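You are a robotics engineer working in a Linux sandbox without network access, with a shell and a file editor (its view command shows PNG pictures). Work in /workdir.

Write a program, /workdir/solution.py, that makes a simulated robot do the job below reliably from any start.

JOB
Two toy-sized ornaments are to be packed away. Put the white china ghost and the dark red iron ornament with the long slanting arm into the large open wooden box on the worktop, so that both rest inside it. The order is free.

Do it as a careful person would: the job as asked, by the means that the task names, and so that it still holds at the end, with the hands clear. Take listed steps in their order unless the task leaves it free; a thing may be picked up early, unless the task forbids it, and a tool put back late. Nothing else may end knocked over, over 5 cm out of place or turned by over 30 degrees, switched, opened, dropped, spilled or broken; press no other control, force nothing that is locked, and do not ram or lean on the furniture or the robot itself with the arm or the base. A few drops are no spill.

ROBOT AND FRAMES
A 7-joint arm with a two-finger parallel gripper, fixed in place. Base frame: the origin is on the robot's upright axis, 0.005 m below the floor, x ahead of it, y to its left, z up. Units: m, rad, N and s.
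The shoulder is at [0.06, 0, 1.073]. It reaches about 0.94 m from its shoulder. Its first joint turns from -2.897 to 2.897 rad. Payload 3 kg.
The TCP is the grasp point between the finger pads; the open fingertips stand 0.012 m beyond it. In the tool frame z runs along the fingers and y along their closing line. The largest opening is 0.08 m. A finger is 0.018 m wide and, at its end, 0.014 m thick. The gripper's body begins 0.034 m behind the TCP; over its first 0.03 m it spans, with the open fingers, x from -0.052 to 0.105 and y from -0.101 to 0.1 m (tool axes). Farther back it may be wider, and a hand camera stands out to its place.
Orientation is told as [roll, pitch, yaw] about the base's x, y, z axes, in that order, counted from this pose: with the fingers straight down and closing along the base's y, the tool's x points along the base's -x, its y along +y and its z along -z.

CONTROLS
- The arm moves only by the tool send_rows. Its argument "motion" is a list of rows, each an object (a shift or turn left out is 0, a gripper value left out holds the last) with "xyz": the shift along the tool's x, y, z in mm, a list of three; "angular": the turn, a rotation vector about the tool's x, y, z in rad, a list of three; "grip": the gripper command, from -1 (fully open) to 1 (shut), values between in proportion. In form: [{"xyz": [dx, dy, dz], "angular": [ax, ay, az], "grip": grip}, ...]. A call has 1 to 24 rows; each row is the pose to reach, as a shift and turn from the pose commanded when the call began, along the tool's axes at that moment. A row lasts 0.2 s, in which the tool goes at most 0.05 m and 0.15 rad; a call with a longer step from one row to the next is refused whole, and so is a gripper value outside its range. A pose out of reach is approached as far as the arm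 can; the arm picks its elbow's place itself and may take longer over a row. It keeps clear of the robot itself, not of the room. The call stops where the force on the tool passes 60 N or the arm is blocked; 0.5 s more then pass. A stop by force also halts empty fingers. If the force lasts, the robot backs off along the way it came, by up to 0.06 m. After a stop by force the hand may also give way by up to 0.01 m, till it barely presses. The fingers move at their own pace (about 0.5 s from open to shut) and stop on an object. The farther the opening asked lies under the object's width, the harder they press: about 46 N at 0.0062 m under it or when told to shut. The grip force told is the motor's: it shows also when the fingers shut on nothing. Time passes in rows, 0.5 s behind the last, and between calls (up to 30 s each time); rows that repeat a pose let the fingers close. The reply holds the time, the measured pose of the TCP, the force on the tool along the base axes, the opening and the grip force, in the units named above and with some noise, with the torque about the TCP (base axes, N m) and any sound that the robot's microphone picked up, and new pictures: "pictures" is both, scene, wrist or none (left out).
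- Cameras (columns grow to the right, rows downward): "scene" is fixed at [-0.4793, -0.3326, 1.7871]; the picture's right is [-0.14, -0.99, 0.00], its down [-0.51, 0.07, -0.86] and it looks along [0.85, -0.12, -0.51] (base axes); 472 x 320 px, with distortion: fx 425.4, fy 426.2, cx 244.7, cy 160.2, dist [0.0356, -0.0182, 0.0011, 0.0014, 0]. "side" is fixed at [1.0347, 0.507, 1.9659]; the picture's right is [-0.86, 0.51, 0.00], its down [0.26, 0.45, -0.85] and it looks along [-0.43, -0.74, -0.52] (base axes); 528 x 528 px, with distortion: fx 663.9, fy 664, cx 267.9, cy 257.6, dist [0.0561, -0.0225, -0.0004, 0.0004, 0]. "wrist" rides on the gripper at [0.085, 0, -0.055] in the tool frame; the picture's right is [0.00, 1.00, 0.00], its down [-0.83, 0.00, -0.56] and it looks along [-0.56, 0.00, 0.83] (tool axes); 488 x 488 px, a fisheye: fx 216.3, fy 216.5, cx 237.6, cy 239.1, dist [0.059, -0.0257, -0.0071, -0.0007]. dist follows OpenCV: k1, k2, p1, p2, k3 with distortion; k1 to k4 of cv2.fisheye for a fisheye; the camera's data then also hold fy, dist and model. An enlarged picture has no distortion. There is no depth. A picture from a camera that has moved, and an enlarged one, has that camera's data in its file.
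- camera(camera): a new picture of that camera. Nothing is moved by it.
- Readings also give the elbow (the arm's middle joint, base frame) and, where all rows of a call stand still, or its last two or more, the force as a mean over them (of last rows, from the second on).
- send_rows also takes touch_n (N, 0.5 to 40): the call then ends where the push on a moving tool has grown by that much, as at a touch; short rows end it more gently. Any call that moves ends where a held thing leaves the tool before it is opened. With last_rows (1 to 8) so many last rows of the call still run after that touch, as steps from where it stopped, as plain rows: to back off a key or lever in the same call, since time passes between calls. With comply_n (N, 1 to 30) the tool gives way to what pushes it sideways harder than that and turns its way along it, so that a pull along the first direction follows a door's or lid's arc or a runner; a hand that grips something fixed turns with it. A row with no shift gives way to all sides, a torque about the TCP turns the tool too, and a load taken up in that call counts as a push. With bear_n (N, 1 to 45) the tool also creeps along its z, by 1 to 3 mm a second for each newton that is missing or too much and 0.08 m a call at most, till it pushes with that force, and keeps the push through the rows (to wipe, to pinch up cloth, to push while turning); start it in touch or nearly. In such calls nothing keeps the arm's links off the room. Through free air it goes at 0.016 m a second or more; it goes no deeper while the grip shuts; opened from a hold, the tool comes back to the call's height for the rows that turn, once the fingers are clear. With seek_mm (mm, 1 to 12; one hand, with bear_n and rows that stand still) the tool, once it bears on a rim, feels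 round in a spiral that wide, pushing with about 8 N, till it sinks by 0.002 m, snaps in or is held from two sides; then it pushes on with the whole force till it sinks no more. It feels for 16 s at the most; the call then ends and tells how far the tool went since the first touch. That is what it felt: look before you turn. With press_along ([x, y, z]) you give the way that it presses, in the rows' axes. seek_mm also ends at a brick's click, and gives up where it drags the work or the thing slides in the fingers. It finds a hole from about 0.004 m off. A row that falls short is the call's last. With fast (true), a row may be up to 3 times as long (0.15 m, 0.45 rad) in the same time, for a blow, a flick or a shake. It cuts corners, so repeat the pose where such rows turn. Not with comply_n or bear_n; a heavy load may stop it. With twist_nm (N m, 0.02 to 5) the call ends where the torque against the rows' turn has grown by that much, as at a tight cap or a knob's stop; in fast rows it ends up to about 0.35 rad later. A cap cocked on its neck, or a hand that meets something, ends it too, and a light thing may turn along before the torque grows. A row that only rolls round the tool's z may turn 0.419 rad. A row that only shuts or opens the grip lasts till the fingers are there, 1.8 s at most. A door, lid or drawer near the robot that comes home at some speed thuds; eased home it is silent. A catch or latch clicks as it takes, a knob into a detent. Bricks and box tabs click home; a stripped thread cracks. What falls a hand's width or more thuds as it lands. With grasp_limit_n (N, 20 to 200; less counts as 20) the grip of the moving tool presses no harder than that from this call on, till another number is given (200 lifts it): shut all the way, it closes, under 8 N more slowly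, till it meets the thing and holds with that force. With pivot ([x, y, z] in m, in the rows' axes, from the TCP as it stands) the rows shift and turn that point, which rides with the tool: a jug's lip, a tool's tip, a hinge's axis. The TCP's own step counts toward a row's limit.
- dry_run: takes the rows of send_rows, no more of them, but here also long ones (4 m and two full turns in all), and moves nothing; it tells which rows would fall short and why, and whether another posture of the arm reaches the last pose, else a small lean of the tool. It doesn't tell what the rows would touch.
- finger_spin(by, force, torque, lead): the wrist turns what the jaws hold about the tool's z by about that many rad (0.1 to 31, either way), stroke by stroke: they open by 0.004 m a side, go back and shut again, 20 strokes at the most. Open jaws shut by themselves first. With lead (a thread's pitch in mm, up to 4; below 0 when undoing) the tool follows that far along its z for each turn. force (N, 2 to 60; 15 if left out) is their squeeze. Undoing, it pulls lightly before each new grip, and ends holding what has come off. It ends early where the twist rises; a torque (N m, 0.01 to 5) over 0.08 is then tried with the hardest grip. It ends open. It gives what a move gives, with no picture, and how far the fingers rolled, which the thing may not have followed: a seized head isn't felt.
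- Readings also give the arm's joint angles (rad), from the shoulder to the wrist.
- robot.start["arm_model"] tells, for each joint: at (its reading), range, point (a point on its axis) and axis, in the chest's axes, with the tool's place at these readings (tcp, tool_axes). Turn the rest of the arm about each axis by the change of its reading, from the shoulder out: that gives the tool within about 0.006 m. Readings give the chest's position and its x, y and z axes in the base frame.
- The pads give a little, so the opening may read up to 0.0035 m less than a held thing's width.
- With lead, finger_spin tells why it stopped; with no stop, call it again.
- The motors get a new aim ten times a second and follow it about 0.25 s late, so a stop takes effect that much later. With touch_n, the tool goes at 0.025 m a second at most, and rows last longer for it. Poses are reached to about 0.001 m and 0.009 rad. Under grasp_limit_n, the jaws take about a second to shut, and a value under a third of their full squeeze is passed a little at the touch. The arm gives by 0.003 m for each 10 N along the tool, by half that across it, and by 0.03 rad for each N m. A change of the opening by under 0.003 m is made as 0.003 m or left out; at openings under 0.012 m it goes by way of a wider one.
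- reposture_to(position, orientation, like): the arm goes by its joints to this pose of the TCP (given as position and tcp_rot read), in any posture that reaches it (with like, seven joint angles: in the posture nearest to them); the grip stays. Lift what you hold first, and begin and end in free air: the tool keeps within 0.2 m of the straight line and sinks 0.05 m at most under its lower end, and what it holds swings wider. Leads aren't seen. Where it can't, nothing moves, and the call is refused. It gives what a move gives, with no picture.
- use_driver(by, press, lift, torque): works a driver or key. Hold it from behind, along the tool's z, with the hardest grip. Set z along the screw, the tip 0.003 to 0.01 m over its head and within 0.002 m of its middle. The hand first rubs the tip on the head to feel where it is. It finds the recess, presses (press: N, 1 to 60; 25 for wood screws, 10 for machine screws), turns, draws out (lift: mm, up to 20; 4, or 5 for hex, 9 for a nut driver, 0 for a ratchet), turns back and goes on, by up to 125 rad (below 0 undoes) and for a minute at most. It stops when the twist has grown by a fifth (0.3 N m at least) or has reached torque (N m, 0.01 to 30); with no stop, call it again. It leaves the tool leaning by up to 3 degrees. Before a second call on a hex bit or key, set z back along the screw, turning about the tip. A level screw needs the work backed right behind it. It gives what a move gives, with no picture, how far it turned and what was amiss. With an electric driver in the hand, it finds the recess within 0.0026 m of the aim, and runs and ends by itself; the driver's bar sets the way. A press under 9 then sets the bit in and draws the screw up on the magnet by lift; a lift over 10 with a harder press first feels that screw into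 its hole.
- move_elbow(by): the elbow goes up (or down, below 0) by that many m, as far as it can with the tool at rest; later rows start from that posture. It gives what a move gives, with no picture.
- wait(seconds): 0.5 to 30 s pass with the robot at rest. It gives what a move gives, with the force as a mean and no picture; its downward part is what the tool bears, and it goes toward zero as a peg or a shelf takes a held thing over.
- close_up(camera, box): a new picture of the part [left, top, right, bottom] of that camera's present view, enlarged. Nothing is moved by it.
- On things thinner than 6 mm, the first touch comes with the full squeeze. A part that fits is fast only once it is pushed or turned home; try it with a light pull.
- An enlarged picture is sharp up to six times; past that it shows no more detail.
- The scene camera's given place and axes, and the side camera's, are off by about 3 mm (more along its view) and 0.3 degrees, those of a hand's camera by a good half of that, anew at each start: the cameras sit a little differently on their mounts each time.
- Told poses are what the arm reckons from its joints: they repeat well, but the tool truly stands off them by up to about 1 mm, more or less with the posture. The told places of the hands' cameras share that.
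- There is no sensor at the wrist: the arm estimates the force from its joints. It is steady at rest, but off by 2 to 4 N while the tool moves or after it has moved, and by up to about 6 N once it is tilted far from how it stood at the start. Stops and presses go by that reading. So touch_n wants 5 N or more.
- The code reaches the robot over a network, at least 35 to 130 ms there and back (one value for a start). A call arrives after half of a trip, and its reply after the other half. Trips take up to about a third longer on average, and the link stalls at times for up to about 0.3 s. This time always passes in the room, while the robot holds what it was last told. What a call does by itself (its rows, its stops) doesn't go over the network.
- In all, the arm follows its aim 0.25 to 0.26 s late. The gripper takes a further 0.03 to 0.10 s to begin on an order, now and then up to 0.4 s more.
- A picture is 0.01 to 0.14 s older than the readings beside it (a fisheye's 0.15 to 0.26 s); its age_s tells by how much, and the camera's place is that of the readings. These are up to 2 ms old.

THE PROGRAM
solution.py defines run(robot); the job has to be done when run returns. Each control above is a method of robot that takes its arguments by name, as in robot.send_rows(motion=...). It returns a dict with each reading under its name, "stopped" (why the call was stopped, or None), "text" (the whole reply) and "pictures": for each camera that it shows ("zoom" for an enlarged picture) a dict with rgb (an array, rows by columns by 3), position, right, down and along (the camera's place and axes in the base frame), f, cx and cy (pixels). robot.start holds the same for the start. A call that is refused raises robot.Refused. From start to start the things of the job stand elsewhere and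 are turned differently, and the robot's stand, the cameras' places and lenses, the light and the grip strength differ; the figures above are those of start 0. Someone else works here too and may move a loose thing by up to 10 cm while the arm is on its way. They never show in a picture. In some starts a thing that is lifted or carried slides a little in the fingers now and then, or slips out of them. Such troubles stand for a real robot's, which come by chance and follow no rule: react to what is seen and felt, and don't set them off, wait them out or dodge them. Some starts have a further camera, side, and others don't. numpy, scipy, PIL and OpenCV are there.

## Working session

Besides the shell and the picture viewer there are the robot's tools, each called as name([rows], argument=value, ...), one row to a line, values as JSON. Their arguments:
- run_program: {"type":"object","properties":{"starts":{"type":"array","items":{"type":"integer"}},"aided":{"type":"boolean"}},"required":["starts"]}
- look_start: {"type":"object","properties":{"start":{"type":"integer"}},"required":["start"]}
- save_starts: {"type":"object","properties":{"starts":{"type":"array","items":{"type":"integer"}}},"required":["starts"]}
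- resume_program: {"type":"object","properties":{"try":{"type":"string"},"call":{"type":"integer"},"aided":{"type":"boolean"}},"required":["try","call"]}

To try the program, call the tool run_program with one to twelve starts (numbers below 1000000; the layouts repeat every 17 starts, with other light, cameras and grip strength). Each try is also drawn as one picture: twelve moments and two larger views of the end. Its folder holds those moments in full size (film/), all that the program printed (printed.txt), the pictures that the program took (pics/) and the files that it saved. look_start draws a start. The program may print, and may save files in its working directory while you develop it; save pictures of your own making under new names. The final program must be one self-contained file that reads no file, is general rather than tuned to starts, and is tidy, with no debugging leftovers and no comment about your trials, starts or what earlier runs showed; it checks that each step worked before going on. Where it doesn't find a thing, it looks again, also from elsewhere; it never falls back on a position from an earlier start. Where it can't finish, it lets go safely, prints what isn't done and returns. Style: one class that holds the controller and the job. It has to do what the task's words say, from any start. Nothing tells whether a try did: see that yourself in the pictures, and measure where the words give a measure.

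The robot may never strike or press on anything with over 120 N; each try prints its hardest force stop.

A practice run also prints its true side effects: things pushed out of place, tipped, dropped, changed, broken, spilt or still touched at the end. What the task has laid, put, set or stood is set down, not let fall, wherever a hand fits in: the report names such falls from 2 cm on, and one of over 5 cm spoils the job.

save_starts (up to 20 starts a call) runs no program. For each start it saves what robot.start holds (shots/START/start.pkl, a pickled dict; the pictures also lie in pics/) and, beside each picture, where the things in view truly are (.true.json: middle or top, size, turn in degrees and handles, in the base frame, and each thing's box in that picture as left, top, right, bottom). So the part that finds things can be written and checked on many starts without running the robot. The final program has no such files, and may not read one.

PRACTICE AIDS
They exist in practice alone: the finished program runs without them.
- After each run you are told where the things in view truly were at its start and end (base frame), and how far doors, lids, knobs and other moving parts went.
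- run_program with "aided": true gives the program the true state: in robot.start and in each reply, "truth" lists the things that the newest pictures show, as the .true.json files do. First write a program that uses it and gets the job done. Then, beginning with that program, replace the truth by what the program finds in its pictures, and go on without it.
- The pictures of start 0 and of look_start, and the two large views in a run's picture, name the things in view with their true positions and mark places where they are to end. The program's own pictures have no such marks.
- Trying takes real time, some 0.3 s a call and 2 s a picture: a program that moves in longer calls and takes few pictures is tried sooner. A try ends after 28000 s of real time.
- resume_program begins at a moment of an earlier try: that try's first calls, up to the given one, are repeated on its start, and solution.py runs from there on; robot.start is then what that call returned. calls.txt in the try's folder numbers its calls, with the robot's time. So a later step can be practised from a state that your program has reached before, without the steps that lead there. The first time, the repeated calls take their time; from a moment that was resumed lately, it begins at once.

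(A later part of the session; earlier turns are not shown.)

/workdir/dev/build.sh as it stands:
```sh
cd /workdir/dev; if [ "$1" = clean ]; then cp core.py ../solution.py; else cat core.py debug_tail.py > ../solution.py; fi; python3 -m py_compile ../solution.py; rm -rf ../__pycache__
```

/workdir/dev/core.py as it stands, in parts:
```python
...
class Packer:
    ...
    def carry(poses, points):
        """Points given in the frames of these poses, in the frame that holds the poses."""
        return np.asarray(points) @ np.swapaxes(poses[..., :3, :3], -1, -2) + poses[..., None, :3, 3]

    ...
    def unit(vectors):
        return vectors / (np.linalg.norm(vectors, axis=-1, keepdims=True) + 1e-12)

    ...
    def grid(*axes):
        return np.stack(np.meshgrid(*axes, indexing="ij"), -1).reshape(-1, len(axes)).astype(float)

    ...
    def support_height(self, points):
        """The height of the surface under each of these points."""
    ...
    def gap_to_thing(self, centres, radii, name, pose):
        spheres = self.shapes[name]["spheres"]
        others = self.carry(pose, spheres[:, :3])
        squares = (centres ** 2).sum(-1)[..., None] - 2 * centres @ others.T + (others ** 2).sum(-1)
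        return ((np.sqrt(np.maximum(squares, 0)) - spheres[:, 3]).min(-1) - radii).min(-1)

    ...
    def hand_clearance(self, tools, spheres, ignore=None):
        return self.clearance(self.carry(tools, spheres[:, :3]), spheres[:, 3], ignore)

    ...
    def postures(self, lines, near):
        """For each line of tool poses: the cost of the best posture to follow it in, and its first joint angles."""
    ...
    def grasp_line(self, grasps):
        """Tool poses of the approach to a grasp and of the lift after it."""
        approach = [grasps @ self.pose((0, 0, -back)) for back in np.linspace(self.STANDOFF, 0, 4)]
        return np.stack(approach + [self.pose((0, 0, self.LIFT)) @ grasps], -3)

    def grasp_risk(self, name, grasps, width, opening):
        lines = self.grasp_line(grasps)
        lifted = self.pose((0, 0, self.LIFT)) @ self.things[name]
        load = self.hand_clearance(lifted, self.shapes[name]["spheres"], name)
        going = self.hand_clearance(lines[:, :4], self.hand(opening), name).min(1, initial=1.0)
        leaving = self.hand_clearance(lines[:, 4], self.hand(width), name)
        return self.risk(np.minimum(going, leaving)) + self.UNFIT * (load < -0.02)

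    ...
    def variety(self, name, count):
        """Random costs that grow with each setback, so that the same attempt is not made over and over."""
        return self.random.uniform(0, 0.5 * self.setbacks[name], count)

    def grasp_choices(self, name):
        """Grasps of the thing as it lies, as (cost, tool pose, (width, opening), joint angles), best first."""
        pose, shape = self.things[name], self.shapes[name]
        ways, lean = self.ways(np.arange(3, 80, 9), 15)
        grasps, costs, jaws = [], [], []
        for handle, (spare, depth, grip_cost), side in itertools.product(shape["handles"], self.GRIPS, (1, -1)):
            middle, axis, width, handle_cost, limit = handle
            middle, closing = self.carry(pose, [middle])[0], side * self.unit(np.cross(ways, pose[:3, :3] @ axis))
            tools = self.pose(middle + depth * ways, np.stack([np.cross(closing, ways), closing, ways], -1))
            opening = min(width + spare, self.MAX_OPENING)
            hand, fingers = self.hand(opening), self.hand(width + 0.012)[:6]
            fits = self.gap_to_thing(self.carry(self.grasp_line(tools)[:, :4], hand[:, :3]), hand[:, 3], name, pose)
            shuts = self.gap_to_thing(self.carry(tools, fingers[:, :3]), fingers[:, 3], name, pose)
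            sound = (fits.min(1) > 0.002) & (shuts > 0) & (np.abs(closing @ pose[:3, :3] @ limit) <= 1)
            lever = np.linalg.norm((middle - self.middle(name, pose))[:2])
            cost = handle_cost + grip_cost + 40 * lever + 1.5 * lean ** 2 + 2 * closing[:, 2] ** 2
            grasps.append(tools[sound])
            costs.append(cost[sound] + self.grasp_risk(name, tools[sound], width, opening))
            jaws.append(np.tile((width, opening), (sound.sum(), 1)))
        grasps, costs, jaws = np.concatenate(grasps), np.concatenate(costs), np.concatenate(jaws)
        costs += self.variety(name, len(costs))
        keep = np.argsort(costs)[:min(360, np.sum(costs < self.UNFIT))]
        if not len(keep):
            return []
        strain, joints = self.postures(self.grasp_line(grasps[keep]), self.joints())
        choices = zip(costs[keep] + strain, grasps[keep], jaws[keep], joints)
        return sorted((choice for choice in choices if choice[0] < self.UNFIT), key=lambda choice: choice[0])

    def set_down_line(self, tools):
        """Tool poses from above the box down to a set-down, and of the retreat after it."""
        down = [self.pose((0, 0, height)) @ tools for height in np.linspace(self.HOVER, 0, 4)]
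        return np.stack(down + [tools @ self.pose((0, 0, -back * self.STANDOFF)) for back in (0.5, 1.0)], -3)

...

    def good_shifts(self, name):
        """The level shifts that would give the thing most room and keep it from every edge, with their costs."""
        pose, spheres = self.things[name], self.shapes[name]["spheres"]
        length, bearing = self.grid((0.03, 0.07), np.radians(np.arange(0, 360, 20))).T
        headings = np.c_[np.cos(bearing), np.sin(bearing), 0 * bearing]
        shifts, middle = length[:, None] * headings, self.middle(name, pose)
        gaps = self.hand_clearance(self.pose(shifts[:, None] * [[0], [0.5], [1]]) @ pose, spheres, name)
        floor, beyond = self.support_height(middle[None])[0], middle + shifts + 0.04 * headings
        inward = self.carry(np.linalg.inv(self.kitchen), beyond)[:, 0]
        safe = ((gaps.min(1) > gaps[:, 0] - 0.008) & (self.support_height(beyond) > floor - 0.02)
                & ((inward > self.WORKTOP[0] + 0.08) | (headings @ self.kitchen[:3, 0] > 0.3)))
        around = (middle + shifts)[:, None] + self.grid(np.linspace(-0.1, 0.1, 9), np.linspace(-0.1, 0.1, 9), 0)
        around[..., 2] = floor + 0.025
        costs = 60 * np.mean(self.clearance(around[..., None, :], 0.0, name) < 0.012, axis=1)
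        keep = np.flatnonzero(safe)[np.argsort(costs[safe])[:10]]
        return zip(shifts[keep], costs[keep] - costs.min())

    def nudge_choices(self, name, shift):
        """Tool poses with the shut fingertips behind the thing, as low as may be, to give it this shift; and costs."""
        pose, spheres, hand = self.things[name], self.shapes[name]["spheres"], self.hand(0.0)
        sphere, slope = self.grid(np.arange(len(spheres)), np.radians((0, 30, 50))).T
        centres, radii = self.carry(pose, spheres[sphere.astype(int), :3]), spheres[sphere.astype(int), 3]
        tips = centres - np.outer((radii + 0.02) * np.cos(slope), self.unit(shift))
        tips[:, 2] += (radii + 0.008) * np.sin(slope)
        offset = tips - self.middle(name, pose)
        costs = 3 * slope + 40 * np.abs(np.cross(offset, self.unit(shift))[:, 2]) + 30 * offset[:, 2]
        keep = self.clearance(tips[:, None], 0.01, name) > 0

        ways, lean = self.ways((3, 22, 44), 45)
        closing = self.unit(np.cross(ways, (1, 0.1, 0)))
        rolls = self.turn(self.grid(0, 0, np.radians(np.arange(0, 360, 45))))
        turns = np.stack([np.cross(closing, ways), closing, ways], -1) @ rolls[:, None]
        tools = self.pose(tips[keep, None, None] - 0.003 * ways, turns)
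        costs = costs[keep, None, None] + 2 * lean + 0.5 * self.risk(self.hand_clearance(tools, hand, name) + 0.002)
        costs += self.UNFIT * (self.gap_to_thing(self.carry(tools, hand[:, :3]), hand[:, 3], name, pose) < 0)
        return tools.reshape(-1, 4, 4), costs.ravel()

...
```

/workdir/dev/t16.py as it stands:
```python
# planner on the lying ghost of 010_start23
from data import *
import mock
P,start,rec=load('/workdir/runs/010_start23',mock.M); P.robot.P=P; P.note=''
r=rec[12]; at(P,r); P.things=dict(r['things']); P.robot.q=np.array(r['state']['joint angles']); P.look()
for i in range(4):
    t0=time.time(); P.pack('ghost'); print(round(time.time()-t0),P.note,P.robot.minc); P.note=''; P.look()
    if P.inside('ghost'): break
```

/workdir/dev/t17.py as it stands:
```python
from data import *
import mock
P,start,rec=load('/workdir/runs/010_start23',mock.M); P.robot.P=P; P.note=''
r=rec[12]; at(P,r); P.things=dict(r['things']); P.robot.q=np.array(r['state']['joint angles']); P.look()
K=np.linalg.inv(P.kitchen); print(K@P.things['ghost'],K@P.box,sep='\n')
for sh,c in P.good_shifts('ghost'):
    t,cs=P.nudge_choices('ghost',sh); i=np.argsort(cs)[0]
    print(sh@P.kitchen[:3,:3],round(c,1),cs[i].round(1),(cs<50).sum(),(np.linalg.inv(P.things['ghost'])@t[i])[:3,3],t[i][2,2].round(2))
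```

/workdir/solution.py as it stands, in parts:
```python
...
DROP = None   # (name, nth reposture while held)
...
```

```bash
cd /workdir/dev; python3 - <<'E'
s=open('core.py').read()
def rep(a,b):
    global s
    assert s.count(a)==1,(s.count(a),a)
    s=s.replace(a,b)
def between(a,b,new):
    global s
    i=s.index(a); j=s.index(b,i); s=s[:i]+new+s[j:]
between("    def grasp_choices(","    def set_down_line(",'''    def grasps(self, name):
        """Groups of grasps that suit the thing as it lies, room or no room: (tool poses, costs, width, opening)."""
        pose, shape = self.things[name], self.shapes[name]
        ways, lean = self.ways(np.arange(3, 80, 9), 15)
        for handle, (spare, depth, grip_cost), side in itertools.product(shape["handles"], self.GRIPS, (1, -1)):
            middle, axis, width, handle_cost, limit = handle
            middle, closing = self.carry(pose, [middle])[0], side * self.unit(np.cross(ways, pose[:3, :3] @ axis))
            tools = self.pose(middle + depth * ways, np.stack([np.cross(closing, ways), closing, ways], -1))
            opening = min(width + spare, self.MAX_OPENING)
            hand, fingers = self.hand(opening), self.hand(width + 0.012)[:6]
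            fits = self.gap_to_thing(self.carry(self.grasp_line(tools)[:, :4], hand[:, :3]), hand[:, 3], name, pose)
            shuts = self.gap_to_thing(self.carry(tools, fingers[:, :3]), fingers[:, 3], name, pose)
            sound = (fits.min(1) > 0.002) & (shuts > 0) & (np.abs(closing @ pose[:3, :3] @ limit) <= 1)
            lever = np.linalg.norm((middle - self.middle(name, pose))[:2])
            costs = handle_cost + grip_cost + 40 * lever + 1.5 * lean ** 2 + 2 * closing[:, 2] ** 2
            yield tools[sound], costs[sound], width, opening

    def grasp_choices(self, name):
        """Grasps that the hand has room for and the arm reaches, as (cost, tool pose, jaws, joints), best first."""
        groups = [(tools, costs + self.grasp_risk(name, tools, *jaws), np.tile(jaws, (len(tools), 1)))
                  for tools, costs, *jaws in self.grasps(name)]
        grasps, costs, jaws = map(np.concatenate, zip(*groups))
        costs += self.variety(name, len(costs))
        keep = np.argsort(costs)[:min(360, np.sum(costs < self.UNFIT))]
        if not len(keep):
            return []
        strain, joints = self.postures(self.grasp_line(grasps[keep]), self.joints())
        choices = zip(costs[keep] + strain, grasps[keep], jaws[keep], joints)
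        return sorted((choice for choice in choices if choice[0] < self.UNFIT), key=lambda choice: choice[0])

''')
between("    def good_shifts(","    def nudge_choices(",'''    def good_shifts(self, name):
        """The level shifts that leave room for most grasps and keep the thing from every edge, with their costs."""
        pose, spheres = self.things[name], self.shapes[name]["spheres"]
        length, bearing = self.grid((0.035, 0.07), np.radians(np.arange(0, 360, 20))).T
        headings = np.c_[np.cos(bearing), np.sin(bearing), 0 * bearing]
        shifts, middle = length[:, None] * headings, self.middle(name, pose)
        gaps = self.hand_clearance(self.pose(shifts[:, None] * [[0], [0.5], [1]]) @ pose, spheres, name)
        beyond = middle + shifts + 0.04 * headings
        inward = self.carry(np.linalg.inv(self.kitchen), beyond)[:, 0]
        shifts = shifts[(gaps.min(1) > gaps[:, 0] - 0.008)
                        & (self.support_height(beyond) > self.support_height(middle[None]) - 0.02)
                        & ((inward > self.WORKTOP[0] + 0.08) | (headings @ self.kitchen[:3, 0] > 0.3))]
        room = np.full(len(shifts), 0.01)
        for tools, _, _, opening in self.grasps(name):
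            gaps = self.hand_clearance(self.pose(shifts)[:, None] @ tools[::5], self.hand(opening), name)
            room += np.exp(np.minimum(0, gaps - self.TOO_TIGHT) / 0.004).sum(1)
        keep = np.argsort(-room)[:16]
        return zip(shifts[keep], 5 * np.log(room.max(initial=0) / room[keep]))

''')
open('core.py','w').write(s)
E
export OMP_NUM_THREADS=1 OPENBLAS_NUM_THREADS=1
python3 t17.py | tail -16; python3 t16.py; sed "s/^DROP = .*/DROP = {'iron': 2, 'ghost': 2}/" -i debug_tail.py; bash build.sh
```

```text
[ 0.046 -0.053  0.   ] 0.0 6.9 12 [-0.042 -0.003  0.008] -1.0
[ 0.026 -0.065  0.   ] 0.9 6.8 25 [-0.041 -0.003  0.001] -1.0
[ 0.061 -0.034  0.   ] 2.7 9.6 2 [-0.029 -0.018  0.114] -0.72
[ 0.002 -0.07   0.   ] 5.8 6.4 73 [-0.039  0.    -0.005] -1.0
[ 0.069 -0.01   0.   ] 7.6 7.3 19 [-0.032 -0.015  0.099] -0.93
[-0.022 -0.066  0.   ] 11.3 3.5 250 [-0.024 -0.003 -0.016] -1.0
[ 0.023 -0.026  0.   ] 12.3 6.9 12 [-0.042 -0.003  0.008] -1.0
[ 0.013 -0.033  0.   ] 12.7 6.8 25 [-0.041 -0.003  0.001] -1.0
[ 0.031 -0.017  0.   ] 13.4 9.6 2 [-0.029 -0.018  0.114] -0.72
[0.069 0.014 0.   ] 13.8 5.9 22 [-0.024 -0.011  0.137] -0.72
[ 0.001 -0.035  0.   ] 14.3 6.4 73 [-0.039  0.    -0.005] -1.0
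[ 0.035 -0.005  0.   ] 14.7 7.3 19 [-0.032 -0.015  0.099] -0.93
[-0.011 -0.033  0.   ] 15.0 3.5 250 [-0.024 -0.003 -0.016] -1.0
[0.034 0.007 0.   ] 15.2 5.9 22 [-0.024 -0.011  0.137] -0.72
[-0.044 -0.055  0.   ] 15.5 2.3 423 [-0.021  0.007 -0.019] -1.0
[-0.022 -0.027  0.   ] 15.6 2.3 423 [-0.021  0.007 -0.019] -1.0
2  ghost: NO GRASP; nudge [ 0.046 -0.053  0.   ] lean 3 at [-0.042 -0.003  0.008]; (0.012, 'slide nudge ghost')
2  ghost: lean 21 roll 18 h [-0.004  0.002  0.065] open 0.067 risk 5.7; (0.006, 'slide pick ghost')
```

run_program(starts=[20,23,26,27,28,29,30,31], aided=true)

```text
start 20: the program ran to its end; ended at 215 s after 154 calls; force stops 1, the hardest at 62 N; side effects: ghost ornament was dropped, not set down; china ghost ornament was let fall 16 cm into its place; picture: runs/011_start20/film.png
truly, at the start (base frame, m): china ghost ornament middle [0.518, 0.319, 1.286], turned 93.0 degrees; fruit crate middle [0.251, 0.67, 0.96], turned -36.0 degrees; antique stirrer ornament middle [0.236, 0.297, 0.969], turned 118.0 degrees
truly, at the end (base frame, m): china ghost ornament middle [0.23, 0.558, 0.989], turned 140.0 degrees; fruit crate middle [0.251, 0.67, 0.96], turned -36.0 degrees; antique stirrer ornament middle [0.264, 0.663, 0.991], turned -161.0 degrees; iron spider ornament middle [0.34, 0.608, 1.505], turned 51.0 degrees
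truly, parts that move: baking cupboard right drawer slides from 0 (shut) to 360 (open) mm: 55 at the start, 55 to 55 on the way, 55 at the end; baking cupboard left drawer slides from 0 (shut) to 360 (open) mm: 0 at the start, 0 to 0 on the way, 0 at the end; cutlery chest top drawer slides from 0 (shut) to 360 (open) mm: 0 at the start, 0 to 0 on the way, 0 at the end; microwave door turns from 0 (shut) to 100 (open) degrees: 0 at the start, 0 to 0 on the way, 0 at the end; cutlery chest second drawer slides from 0 (shut) to 360 (open) mm: 0 at the start, 0 to 0 on the way, 0 at the end; microwave timer dial turns from 0 (shut) to 240 (open) degrees: 0 at the start, 0 to 0 on the way, 0 at the end; microwave turntable turns from 0 (shut) to 360 (open) degrees: 0 at the start, 0 to 0 on the way, 0 at the end
Setback: the iron slipped out of the fingers.
Setback: the arm was stopped on its way: the force on the tool passed its limit at 62 N (the readings are from after the stop); the commanded pose is now the measured one.
Setback: the iron was not found.
Setback: the ghost slipped out of the fingers.
Both ornaments rest in the box.

start 23: the program ran to its end; ended at 326 s after 212 calls; force stops 0; side effects: ghost ornament was dropped, not set down; old beater was dropped, not set down; picture: runs/011_start23/film.png
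truly, at the start (base frame, m): china ghost ornament middle [0.645, 0.233, 1.272], turned -23.0 degrees; fruit crate middle [0.166, 0.565, 0.946], turned 175.0 degrees; antique stirrer ornament middle [0.511, 0.354, 0.955], turned -55.0 degrees; iron spider ornament middle [0.49, 0.519, 1.491], turned 49.0 degrees
truly, at the end (base frame, m): china ghost ornament middle [0.256, 0.569, 0.938], turned -177.0 degrees; fruit crate middle [0.163, 0.565, 0.946], turned 175.0 degrees; antique stirrer ornament middle [0.127, 0.566, 0.933], turned -169.0 degrees; driftwood ornament middle [0.242, 0.806, 1.608], turned 49.0 degrees
truly, parts that move: cutlery chest top drawer slides from 0 (shut) to 360 (open) mm: 0 at the start, 0 to 0 on the way, 0 at the end; microwave door turns from 0 (shut) to 100 (open) degrees: 0 at the start, 0 to 0 on the way, 0 at the end; cutlery chest second drawer slides from 0 (shut) to 360 (open) mm: 0 at the start, 0 to 0 on the way, 0 at the end; microwave turntable turns from 0 (shut) to 360 (open) degrees: 0 at the start, 0 to 0 on the way, 0 at the end; baking cupboard right drawer slides from 0 (shut) to 360 (open) mm: 0 at the start, 0 to 0 on the way, 0 at the end
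Setback: the iron slipped out of the fingers.
Setback: the iron slipped out of the fingers.
Setback: the iron slipped out of the fingers.
Setback: the ghost slipped out of the fingers.
Setback: the ghost slipped out of the fingers.
Both ornaments rest in the box.

start 26: the program ran to its end; ended at 467 s after 303 calls; force stops 0; side effects: none; picture: runs/011_start26/film.png
truly, at the start (base frame, m): china ghost ornament middle [0.655, 0.16, 1.286], turned -61.0 degrees; fruit crate middle [0.323, 0.646, 0.96], turned 168.0 degrees; antique stirrer ornament middle [0.521, 0.36, 0.969], turned 146.0 degrees; iron spider ornament middle [0.556, 0.488, 1.505], turned 40.0 degrees
truly, at the end (base frame, m): china ghost ornament middle [0.373, 0.685, 0.952], turned -169.0 degrees; fruit crate middle [0.323, 0.646, 0.96], turned 168.0 degrees; antique stirrer ornament middle [0.24, 0.695, 0.978], turned -59.0 degrees; driftwood ornament middle [0.355, 0.809, 1.622], turned 40.0 degrees; iron spider ornament middle [0.556, 0.488, 1.505], turned 40.0 degrees
truly, parts that move: cutlery chest top drawer slides from 0 (shut) to 360 (open) mm: 0 at the start, 0 to 0 on the way, 0 at the end; microwave door turns from 0 (shut) to 100 (open) degrees: 0 at the start, 0 to 0 on the way, 0 at the end; cutlery chest second drawer slides from 0 (shut) to 360 (open) mm: 0 at the start, 0 to 0 on the way, 0 at the end; baking cupboard right drawer slides from 0 (shut) to 360 (open) mm: 0 at the start, 0 to 0 on the way, 0 at the end; microwave turntable turns from 0 (shut) to 360 (open) degrees: 0 at the start, 0 to 0 on the way, 0 at the end; pan cupboard drawer slides from 0 (shut) to 360 (open) mm: 0 at the start, 0 to 0 on the way, 0 at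 the end; microwave timer dial turns from 0 (shut) to 240 (open) degrees: 0 at the start, 0 to 0 on the way, 0 at the end
Setback: the iron slipped out of the fingers.
Setback: the iron slipped out of the fingers.
Setback: the ghost slipped out of the fingers.
Setback: the ghost slipped out of the fingers.
Setback: the hand touched something on its way to the ghost.
Setback: the hand touched something on its way to the ghost.
Setback: the hand touched something on its way to the ghost.
Setback: the hand touched something on its way to the ghost.
Setback: the hand touched something on its way to the ghost.
Setback: the hand touched something on its way to the ghost.
Both ornaments rest in the box.

start 27: the program ran to its end; ended at 165 s after 125 calls; force stops 0; side effects: ghost ornament was dropped, not set down; old beater was dropped, not set down; china ghost ornament was let fall 11 cm into its place; antique stirrer ornament was let fall 11 cm into its place; picture: runs/011_start27/film.png
truly, at the start (base frame, m): china ghost ornament middle [0.275, -0.63, 1.276], turned 153.0 degrees; fruit crate middle [0.791, -0.327, 0.95], turned -130.0 degrees; antique stirrer ornament middle [0.44, -0.265, 0.96], turned -56.0 degrees; little wooden tray middle [0.28, -0.631, 1.22], turned -129.0 degrees; microwave door middle [0.153, -0.637, 1.061], turned to 0.0 degrees (shut 0.0, open 100.0)
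truly, at the end (base frame, m): china ghost ornament middle [0.752, -0.219, 0.979], turned -128.0 degrees; fruit crate middle [0.79, -0.326, 0.95], turned -130.0 degrees; antique stirrer ornament middle [0.797, -0.323, 0.937], turned -55.0 degrees; iron spider ornament middle [0.603, -0.466, 1.496], turned -39.0 degrees; driftwood ornament middle [0.878, -0.205, 1.612], turned -39.0 degrees
truly, parts that move: microwave door turns from 0 (shut) to 100 (open) degrees: 0 at the start, 0 to 0 on the way, 0 at the end; cutlery chest top drawer slides from 0 (shut) to 360 (open) mm: 0 at the start, 0 to 0 on the way, 0 at the end; baking cupboard right drawer slides from 0 (shut) to 360 (open) mm: 0 at the start, 0 to 0 on the way, 0 at the end; cutlery chest second drawer slides from 0 (shut) to 360 (open) mm: 0 at the start, 0 to 0 on the way, 0 at the end
Setback: the iron is not where the hand expected it.
Setback: the iron slipped out of the fingers.
Setback: the iron slipped out of the fingers.
Setback: the ghost slipped out of the fingers.
Setback: the ghost slipped out of the fingers.
Both ornaments rest in the box.

start 28: the program ran to its end; ended at 447 s after 306 calls; force stops 0; side effects: old beater was dropped, not set down; ghost ornament was dropped, not set down; picture: runs/011_start28/film.png
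truly, at the start (base frame, m): china ghost ornament middle [0.601, 0.36, 1.29], turned -94.0 degrees; fruit crate middle [0.252, 0.786, 0.964], turned -36.0 degrees; antique stirrer ornament middle [0.332, 0.355, 0.973], turned 44.0 degrees
truly, at the end (base frame, m): china ghost ornament middle [0.167, 0.935, 0.956], turned -51.0 degrees; fruit crate middle [0.252, 0.787, 0.964], turned -36.0 degrees; antique stirrer ornament middle [0.344, 0.755, 0.951], turned -170.0 degrees; iron spider ornament middle [0.481, 0.693, 1.509], turned 39.0 degrees; little wooden tray middle [0.572, 0.342, 1.234], turned -51.0 degrees; teaspoon middle [0.169, 0.583, 0.758], turned 38.0 degrees; cutlery chest top drawer middle [0.295, 0.505, 0.774], slid to 0.0621 (shut 0.0, open 0.36); teaspoon middle [0.195, 0.55, 0.758], turned 40.0 degrees
truly, parts that move: microwave door turns from 0 (shut) to 100 (open) degrees: 0 at the start, 0 to 0 on the way, 0 at the end; cutlery chest top drawer slides from 0 (shut) to 360 (open) mm: 62.1 at the start, 62.1 to 62.1 on the way, 62.1 at the end; cutlery chest second drawer slides from 0 (shut) to 360 (open) mm: 0 at the start, 0 to 0 on the way, 0 at the end; baking cupboard right drawer slides from 0 (shut) to 360 (open) mm: 0 at the start, 0 to 0 on the way, 0 at the end; microwave turntable turns from 0 (shut) to 360 (open) degrees: 0 at the start, 0 to 0 on the way, -0 at the end
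Setback: the iron slipped out of the fingers.
Setback: the iron slipped out of the fingers.
Setback: the ghost slipped out of the fingers.
Setback: the ghost is not where the hand expected it.
Setback: the ghost is not where the hand expected it.
Setback: the ghost is not where the hand expected it.
Setback: the ghost is not where the hand expected it.
Setback: the ghost is not where the hand expected it.
Setback: the ghost needs another grasp.
Setback: the ghost is no longer where it was.
Setback: the ghost slipped out of the fingers.
Both ornaments rest in the box.

start 29: the program ran to its end; ended at 726 s after 463 calls; force stops 0; side effects: decor tray was pushed out of place; old beater was dropped, not set down; antique stirrer ornament was let fall 15 cm into its place; picture: runs/011_start29/film.png
truly, at the start (base frame, m): china ghost ornament middle [0.678, 0.156, 1.272], turned 22.0 degrees; fruit crate middle [0.21, 0.607, 0.946], turned 49.0 degrees; antique stirrer ornament middle [0.478, 0.377, 0.956], turned -36.0 degrees; little wooden tray middle [0.674, 0.2, 1.216], turned -44.0 degrees
truly, at the end (base frame, m): china ghost ornament middle [0.616, 0.177, 1.235], turned 42.0 degrees; fruit crate middle [0.21, 0.607, 0.946], turned 49.0 degrees; antique stirrer ornament middle [0.13, 0.536, 0.933], turned 118.0 degrees; little wooden tray middle [0.624, 0.223, 1.216], turned -49.0 degrees; microwave door middle [0.669, 0.073, 1.057], turned to 0.0 degrees (shut 0.0, open 100.0); halloween skull ornament middle [0.902, 0.105, 1.273], turned -14.0 degrees; birch cone ornament middle [0.712, 0.427, 1.626], turned 46.0 degrees; microwave middle [0.834, 0.164, 1.051], turned -44.0 degrees; iron spider ornament middle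 [0.54, 0.537, 1.492], turned 46.0 degrees
truly, parts that move: microwave door turns from 0 (shut) to 100 (open) degrees: 0 at the start, 0 to 0 on the way, 0 at the end; cutlery chest top drawer slides from 0 (shut) to 360 (open) mm: 0 at the start, 0 to 0 on the way, 0 at the end; cutlery chest second drawer slides from 0 (shut) to 360 (open) mm: 0 at the start, 0 to 0 on the way, 0 at the end; baking cupboard right drawer slides from 0 (shut) to 360 (open) mm: 29.9 at the start, 29.9 to 29.9 on the way, 29.9 at the end; microwave turntable turns from 0 (shut) to 360 (open) degrees: 0 at the start, 0 to 0 on the way, 0 at the end; microwave timer dial turns from 0 (shut) to 240 (open) degrees: 0 at the start, 0 to 0 on the way, 0 at the end
Setback: the iron slipped out of the fingers.
Setback: the iron slipped out of the fingers.
Setback: the ghost slipped out of the fingers.
Setback: the ghost slipped out of the fingers.
Setback: the hand touched something on its way to the ghost.
Setback: the hand touched something on its way to the ghost.
Setback: the hand touched something on its way to the ghost.
Setback: the hand touched something on its way to the ghost.
Setback: the hand touched something on its way to the ghost.
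Setback: the hand touched something on its way to the ghost.
Setback: the hand touched something on its way to the ghost.
Setback: the hand touched something on its way to the ghost.
Setback: the hand touched something on its way to the ghost.
Setback: the hand touched something on its way to the ghost.
Setback: the hand touched something on its way to the ghost.
Setback: the ghost is no longer where it was.
Setback: the hand touched something on its way to the ghost.
Setback: the hand touched something on its way to the ghost.
Setback: the hand touched something on its way to the ghost.
Setback: the hand touched something on its way to the ghost.
Setback: the hand touched something on its way to the ghost.
Setback: the ghost is no longer where it was.
Not done: the ghost was not seen in the box.

start 30: the program ran to its end; ended at 221 s after 149 calls; force stops 0; side effects: old beater was dropped, not set down; antique stirrer ornament was let fall 12 cm into its place; picture: runs/011_start30/film.png
truly, at the start (base frame, m): china ghost ornament middle [0.731, 0.075, 1.274], turned 110.0 degrees; fruit crate middle [0.32, 0.558, 0.948], turned -119.0 degrees; antique stirrer ornament middle [0.522, 0.113, 0.958], turned -57.0 degrees; iron spider ornament middle [0.619, 0.392, 1.493], turned 44.0 degrees; little wooden tray middle [0.741, 0.051, 1.218], turned -46.0 degrees
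truly, at the end (base frame, m): china ghost ornament middle [0.323, 0.45, 0.977], turned 153.0 degrees; fruit crate middle [0.315, 0.56, 0.948], turned -119.0 degrees; antique stirrer ornament middle [0.395, 0.615, 0.935], turned -92.0 degrees; driftwood ornament middle [0.394, 0.697, 1.61], turned 44.0 degrees
truly, parts that move: microwave door turns from 0 (shut) to 100 (open) degrees: 0 at the start, 0 to 0 on the way, 0 at the end; cutlery chest top drawer slides from 0 (shut) to 360 (open) mm: 0 at the start, 0 to 0 on the way, 0 at the end; cutlery chest second drawer slides from 0 (shut) to 360 (open) mm: 0 at the start, 0 to 0 on the way, 0 at the end; pan cupboard drawer slides from 0 (shut) to 360 (open) mm: 33.2 at the start, 33.2 to 33.2 on the way, 33.2 at the end; baking cupboard right drawer slides from 0 (shut) to 360 (open) mm: 0 at the start, 0 to 0 on the way, 0 at the end; microwave turntable turns from 0 (shut) to 360 (open) degrees: 0 at the start, 0 to 0 on the way, -0 at the end
Setback: the iron slipped out of the fingers.
Setback: the iron slipped out of the fingers.
Setback: the ghost slipped out of the fingers.
Setback: the ghost slipped out of the fingers.
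Both ornaments rest in the box.

start 31: the program ran to its end; ended at 205 s after 139 calls; force stops 0; side effects: old beater was dropped, not set down; antique stirrer ornament was let fall 13 cm into its place; picture: runs/011_start31/film.png
truly, at the start (base frame, m): china ghost ornament middle [0.653, 0.317, 1.28], turned -59.0 degrees; fruit crate middle [0.348, 0.734, 0.954], turned 153.0 degrees; antique stirrer ornament middle [0.423, 0.314, 0.963], turned -28.0 degrees; little wooden tray middle [0.675, 0.267, 1.224], turned -43.0 degrees; microwave door middle [0.672, 0.139, 1.065], turned to 0.0 degrees (shut 0.0, open 100.0)
truly, at the end (base frame, m): china ghost ornament middle [0.425, 0.623, 0.983], turned -14.0 degrees; fruit crate middle [0.348, 0.734, 0.954], turned 153.0 degrees; antique stirrer ornament middle [0.262, 0.701, 0.941], turned -103.0 degrees; iron spider ornament middle [0.536, 0.601, 1.499], turned 47.0 degrees; driftwood ornament middle [0.296, 0.894, 1.616], turned 47.0 degrees
truly, parts that move: microwave door turns from 0 (shut) to 100 (open) degrees: 0 at the start, 0 to 0 on the way, 0 at the end; cutlery chest top drawer slides from 0 (shut) to 360 (open) mm: 0 at the start, 0 to 0 on the way, 0 at the end; cutlery chest second drawer slides from 0 (shut) to 360 (open) mm: 0 at the start, 0 to 0 on the way, 0 at the end; baking cupboard right drawer slides from 0 (shut) to 360 (open) mm: 0 at the start, 0 to 0 on the way, 0 at the end; microwave turntable turns from 0 (shut) to 360 (open) degrees: 0 at the start, 0 to 0 on the way, 0 at the end
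Setback: the iron is no longer where it was.
Setback: the iron slipped out of the fingers.
Setback: the iron slipped out of the fingers.
Setback: the ghost slipped out of the fingers.
Setback: the ghost slipped out of the fingers.
Both ornaments rest in the box.
```

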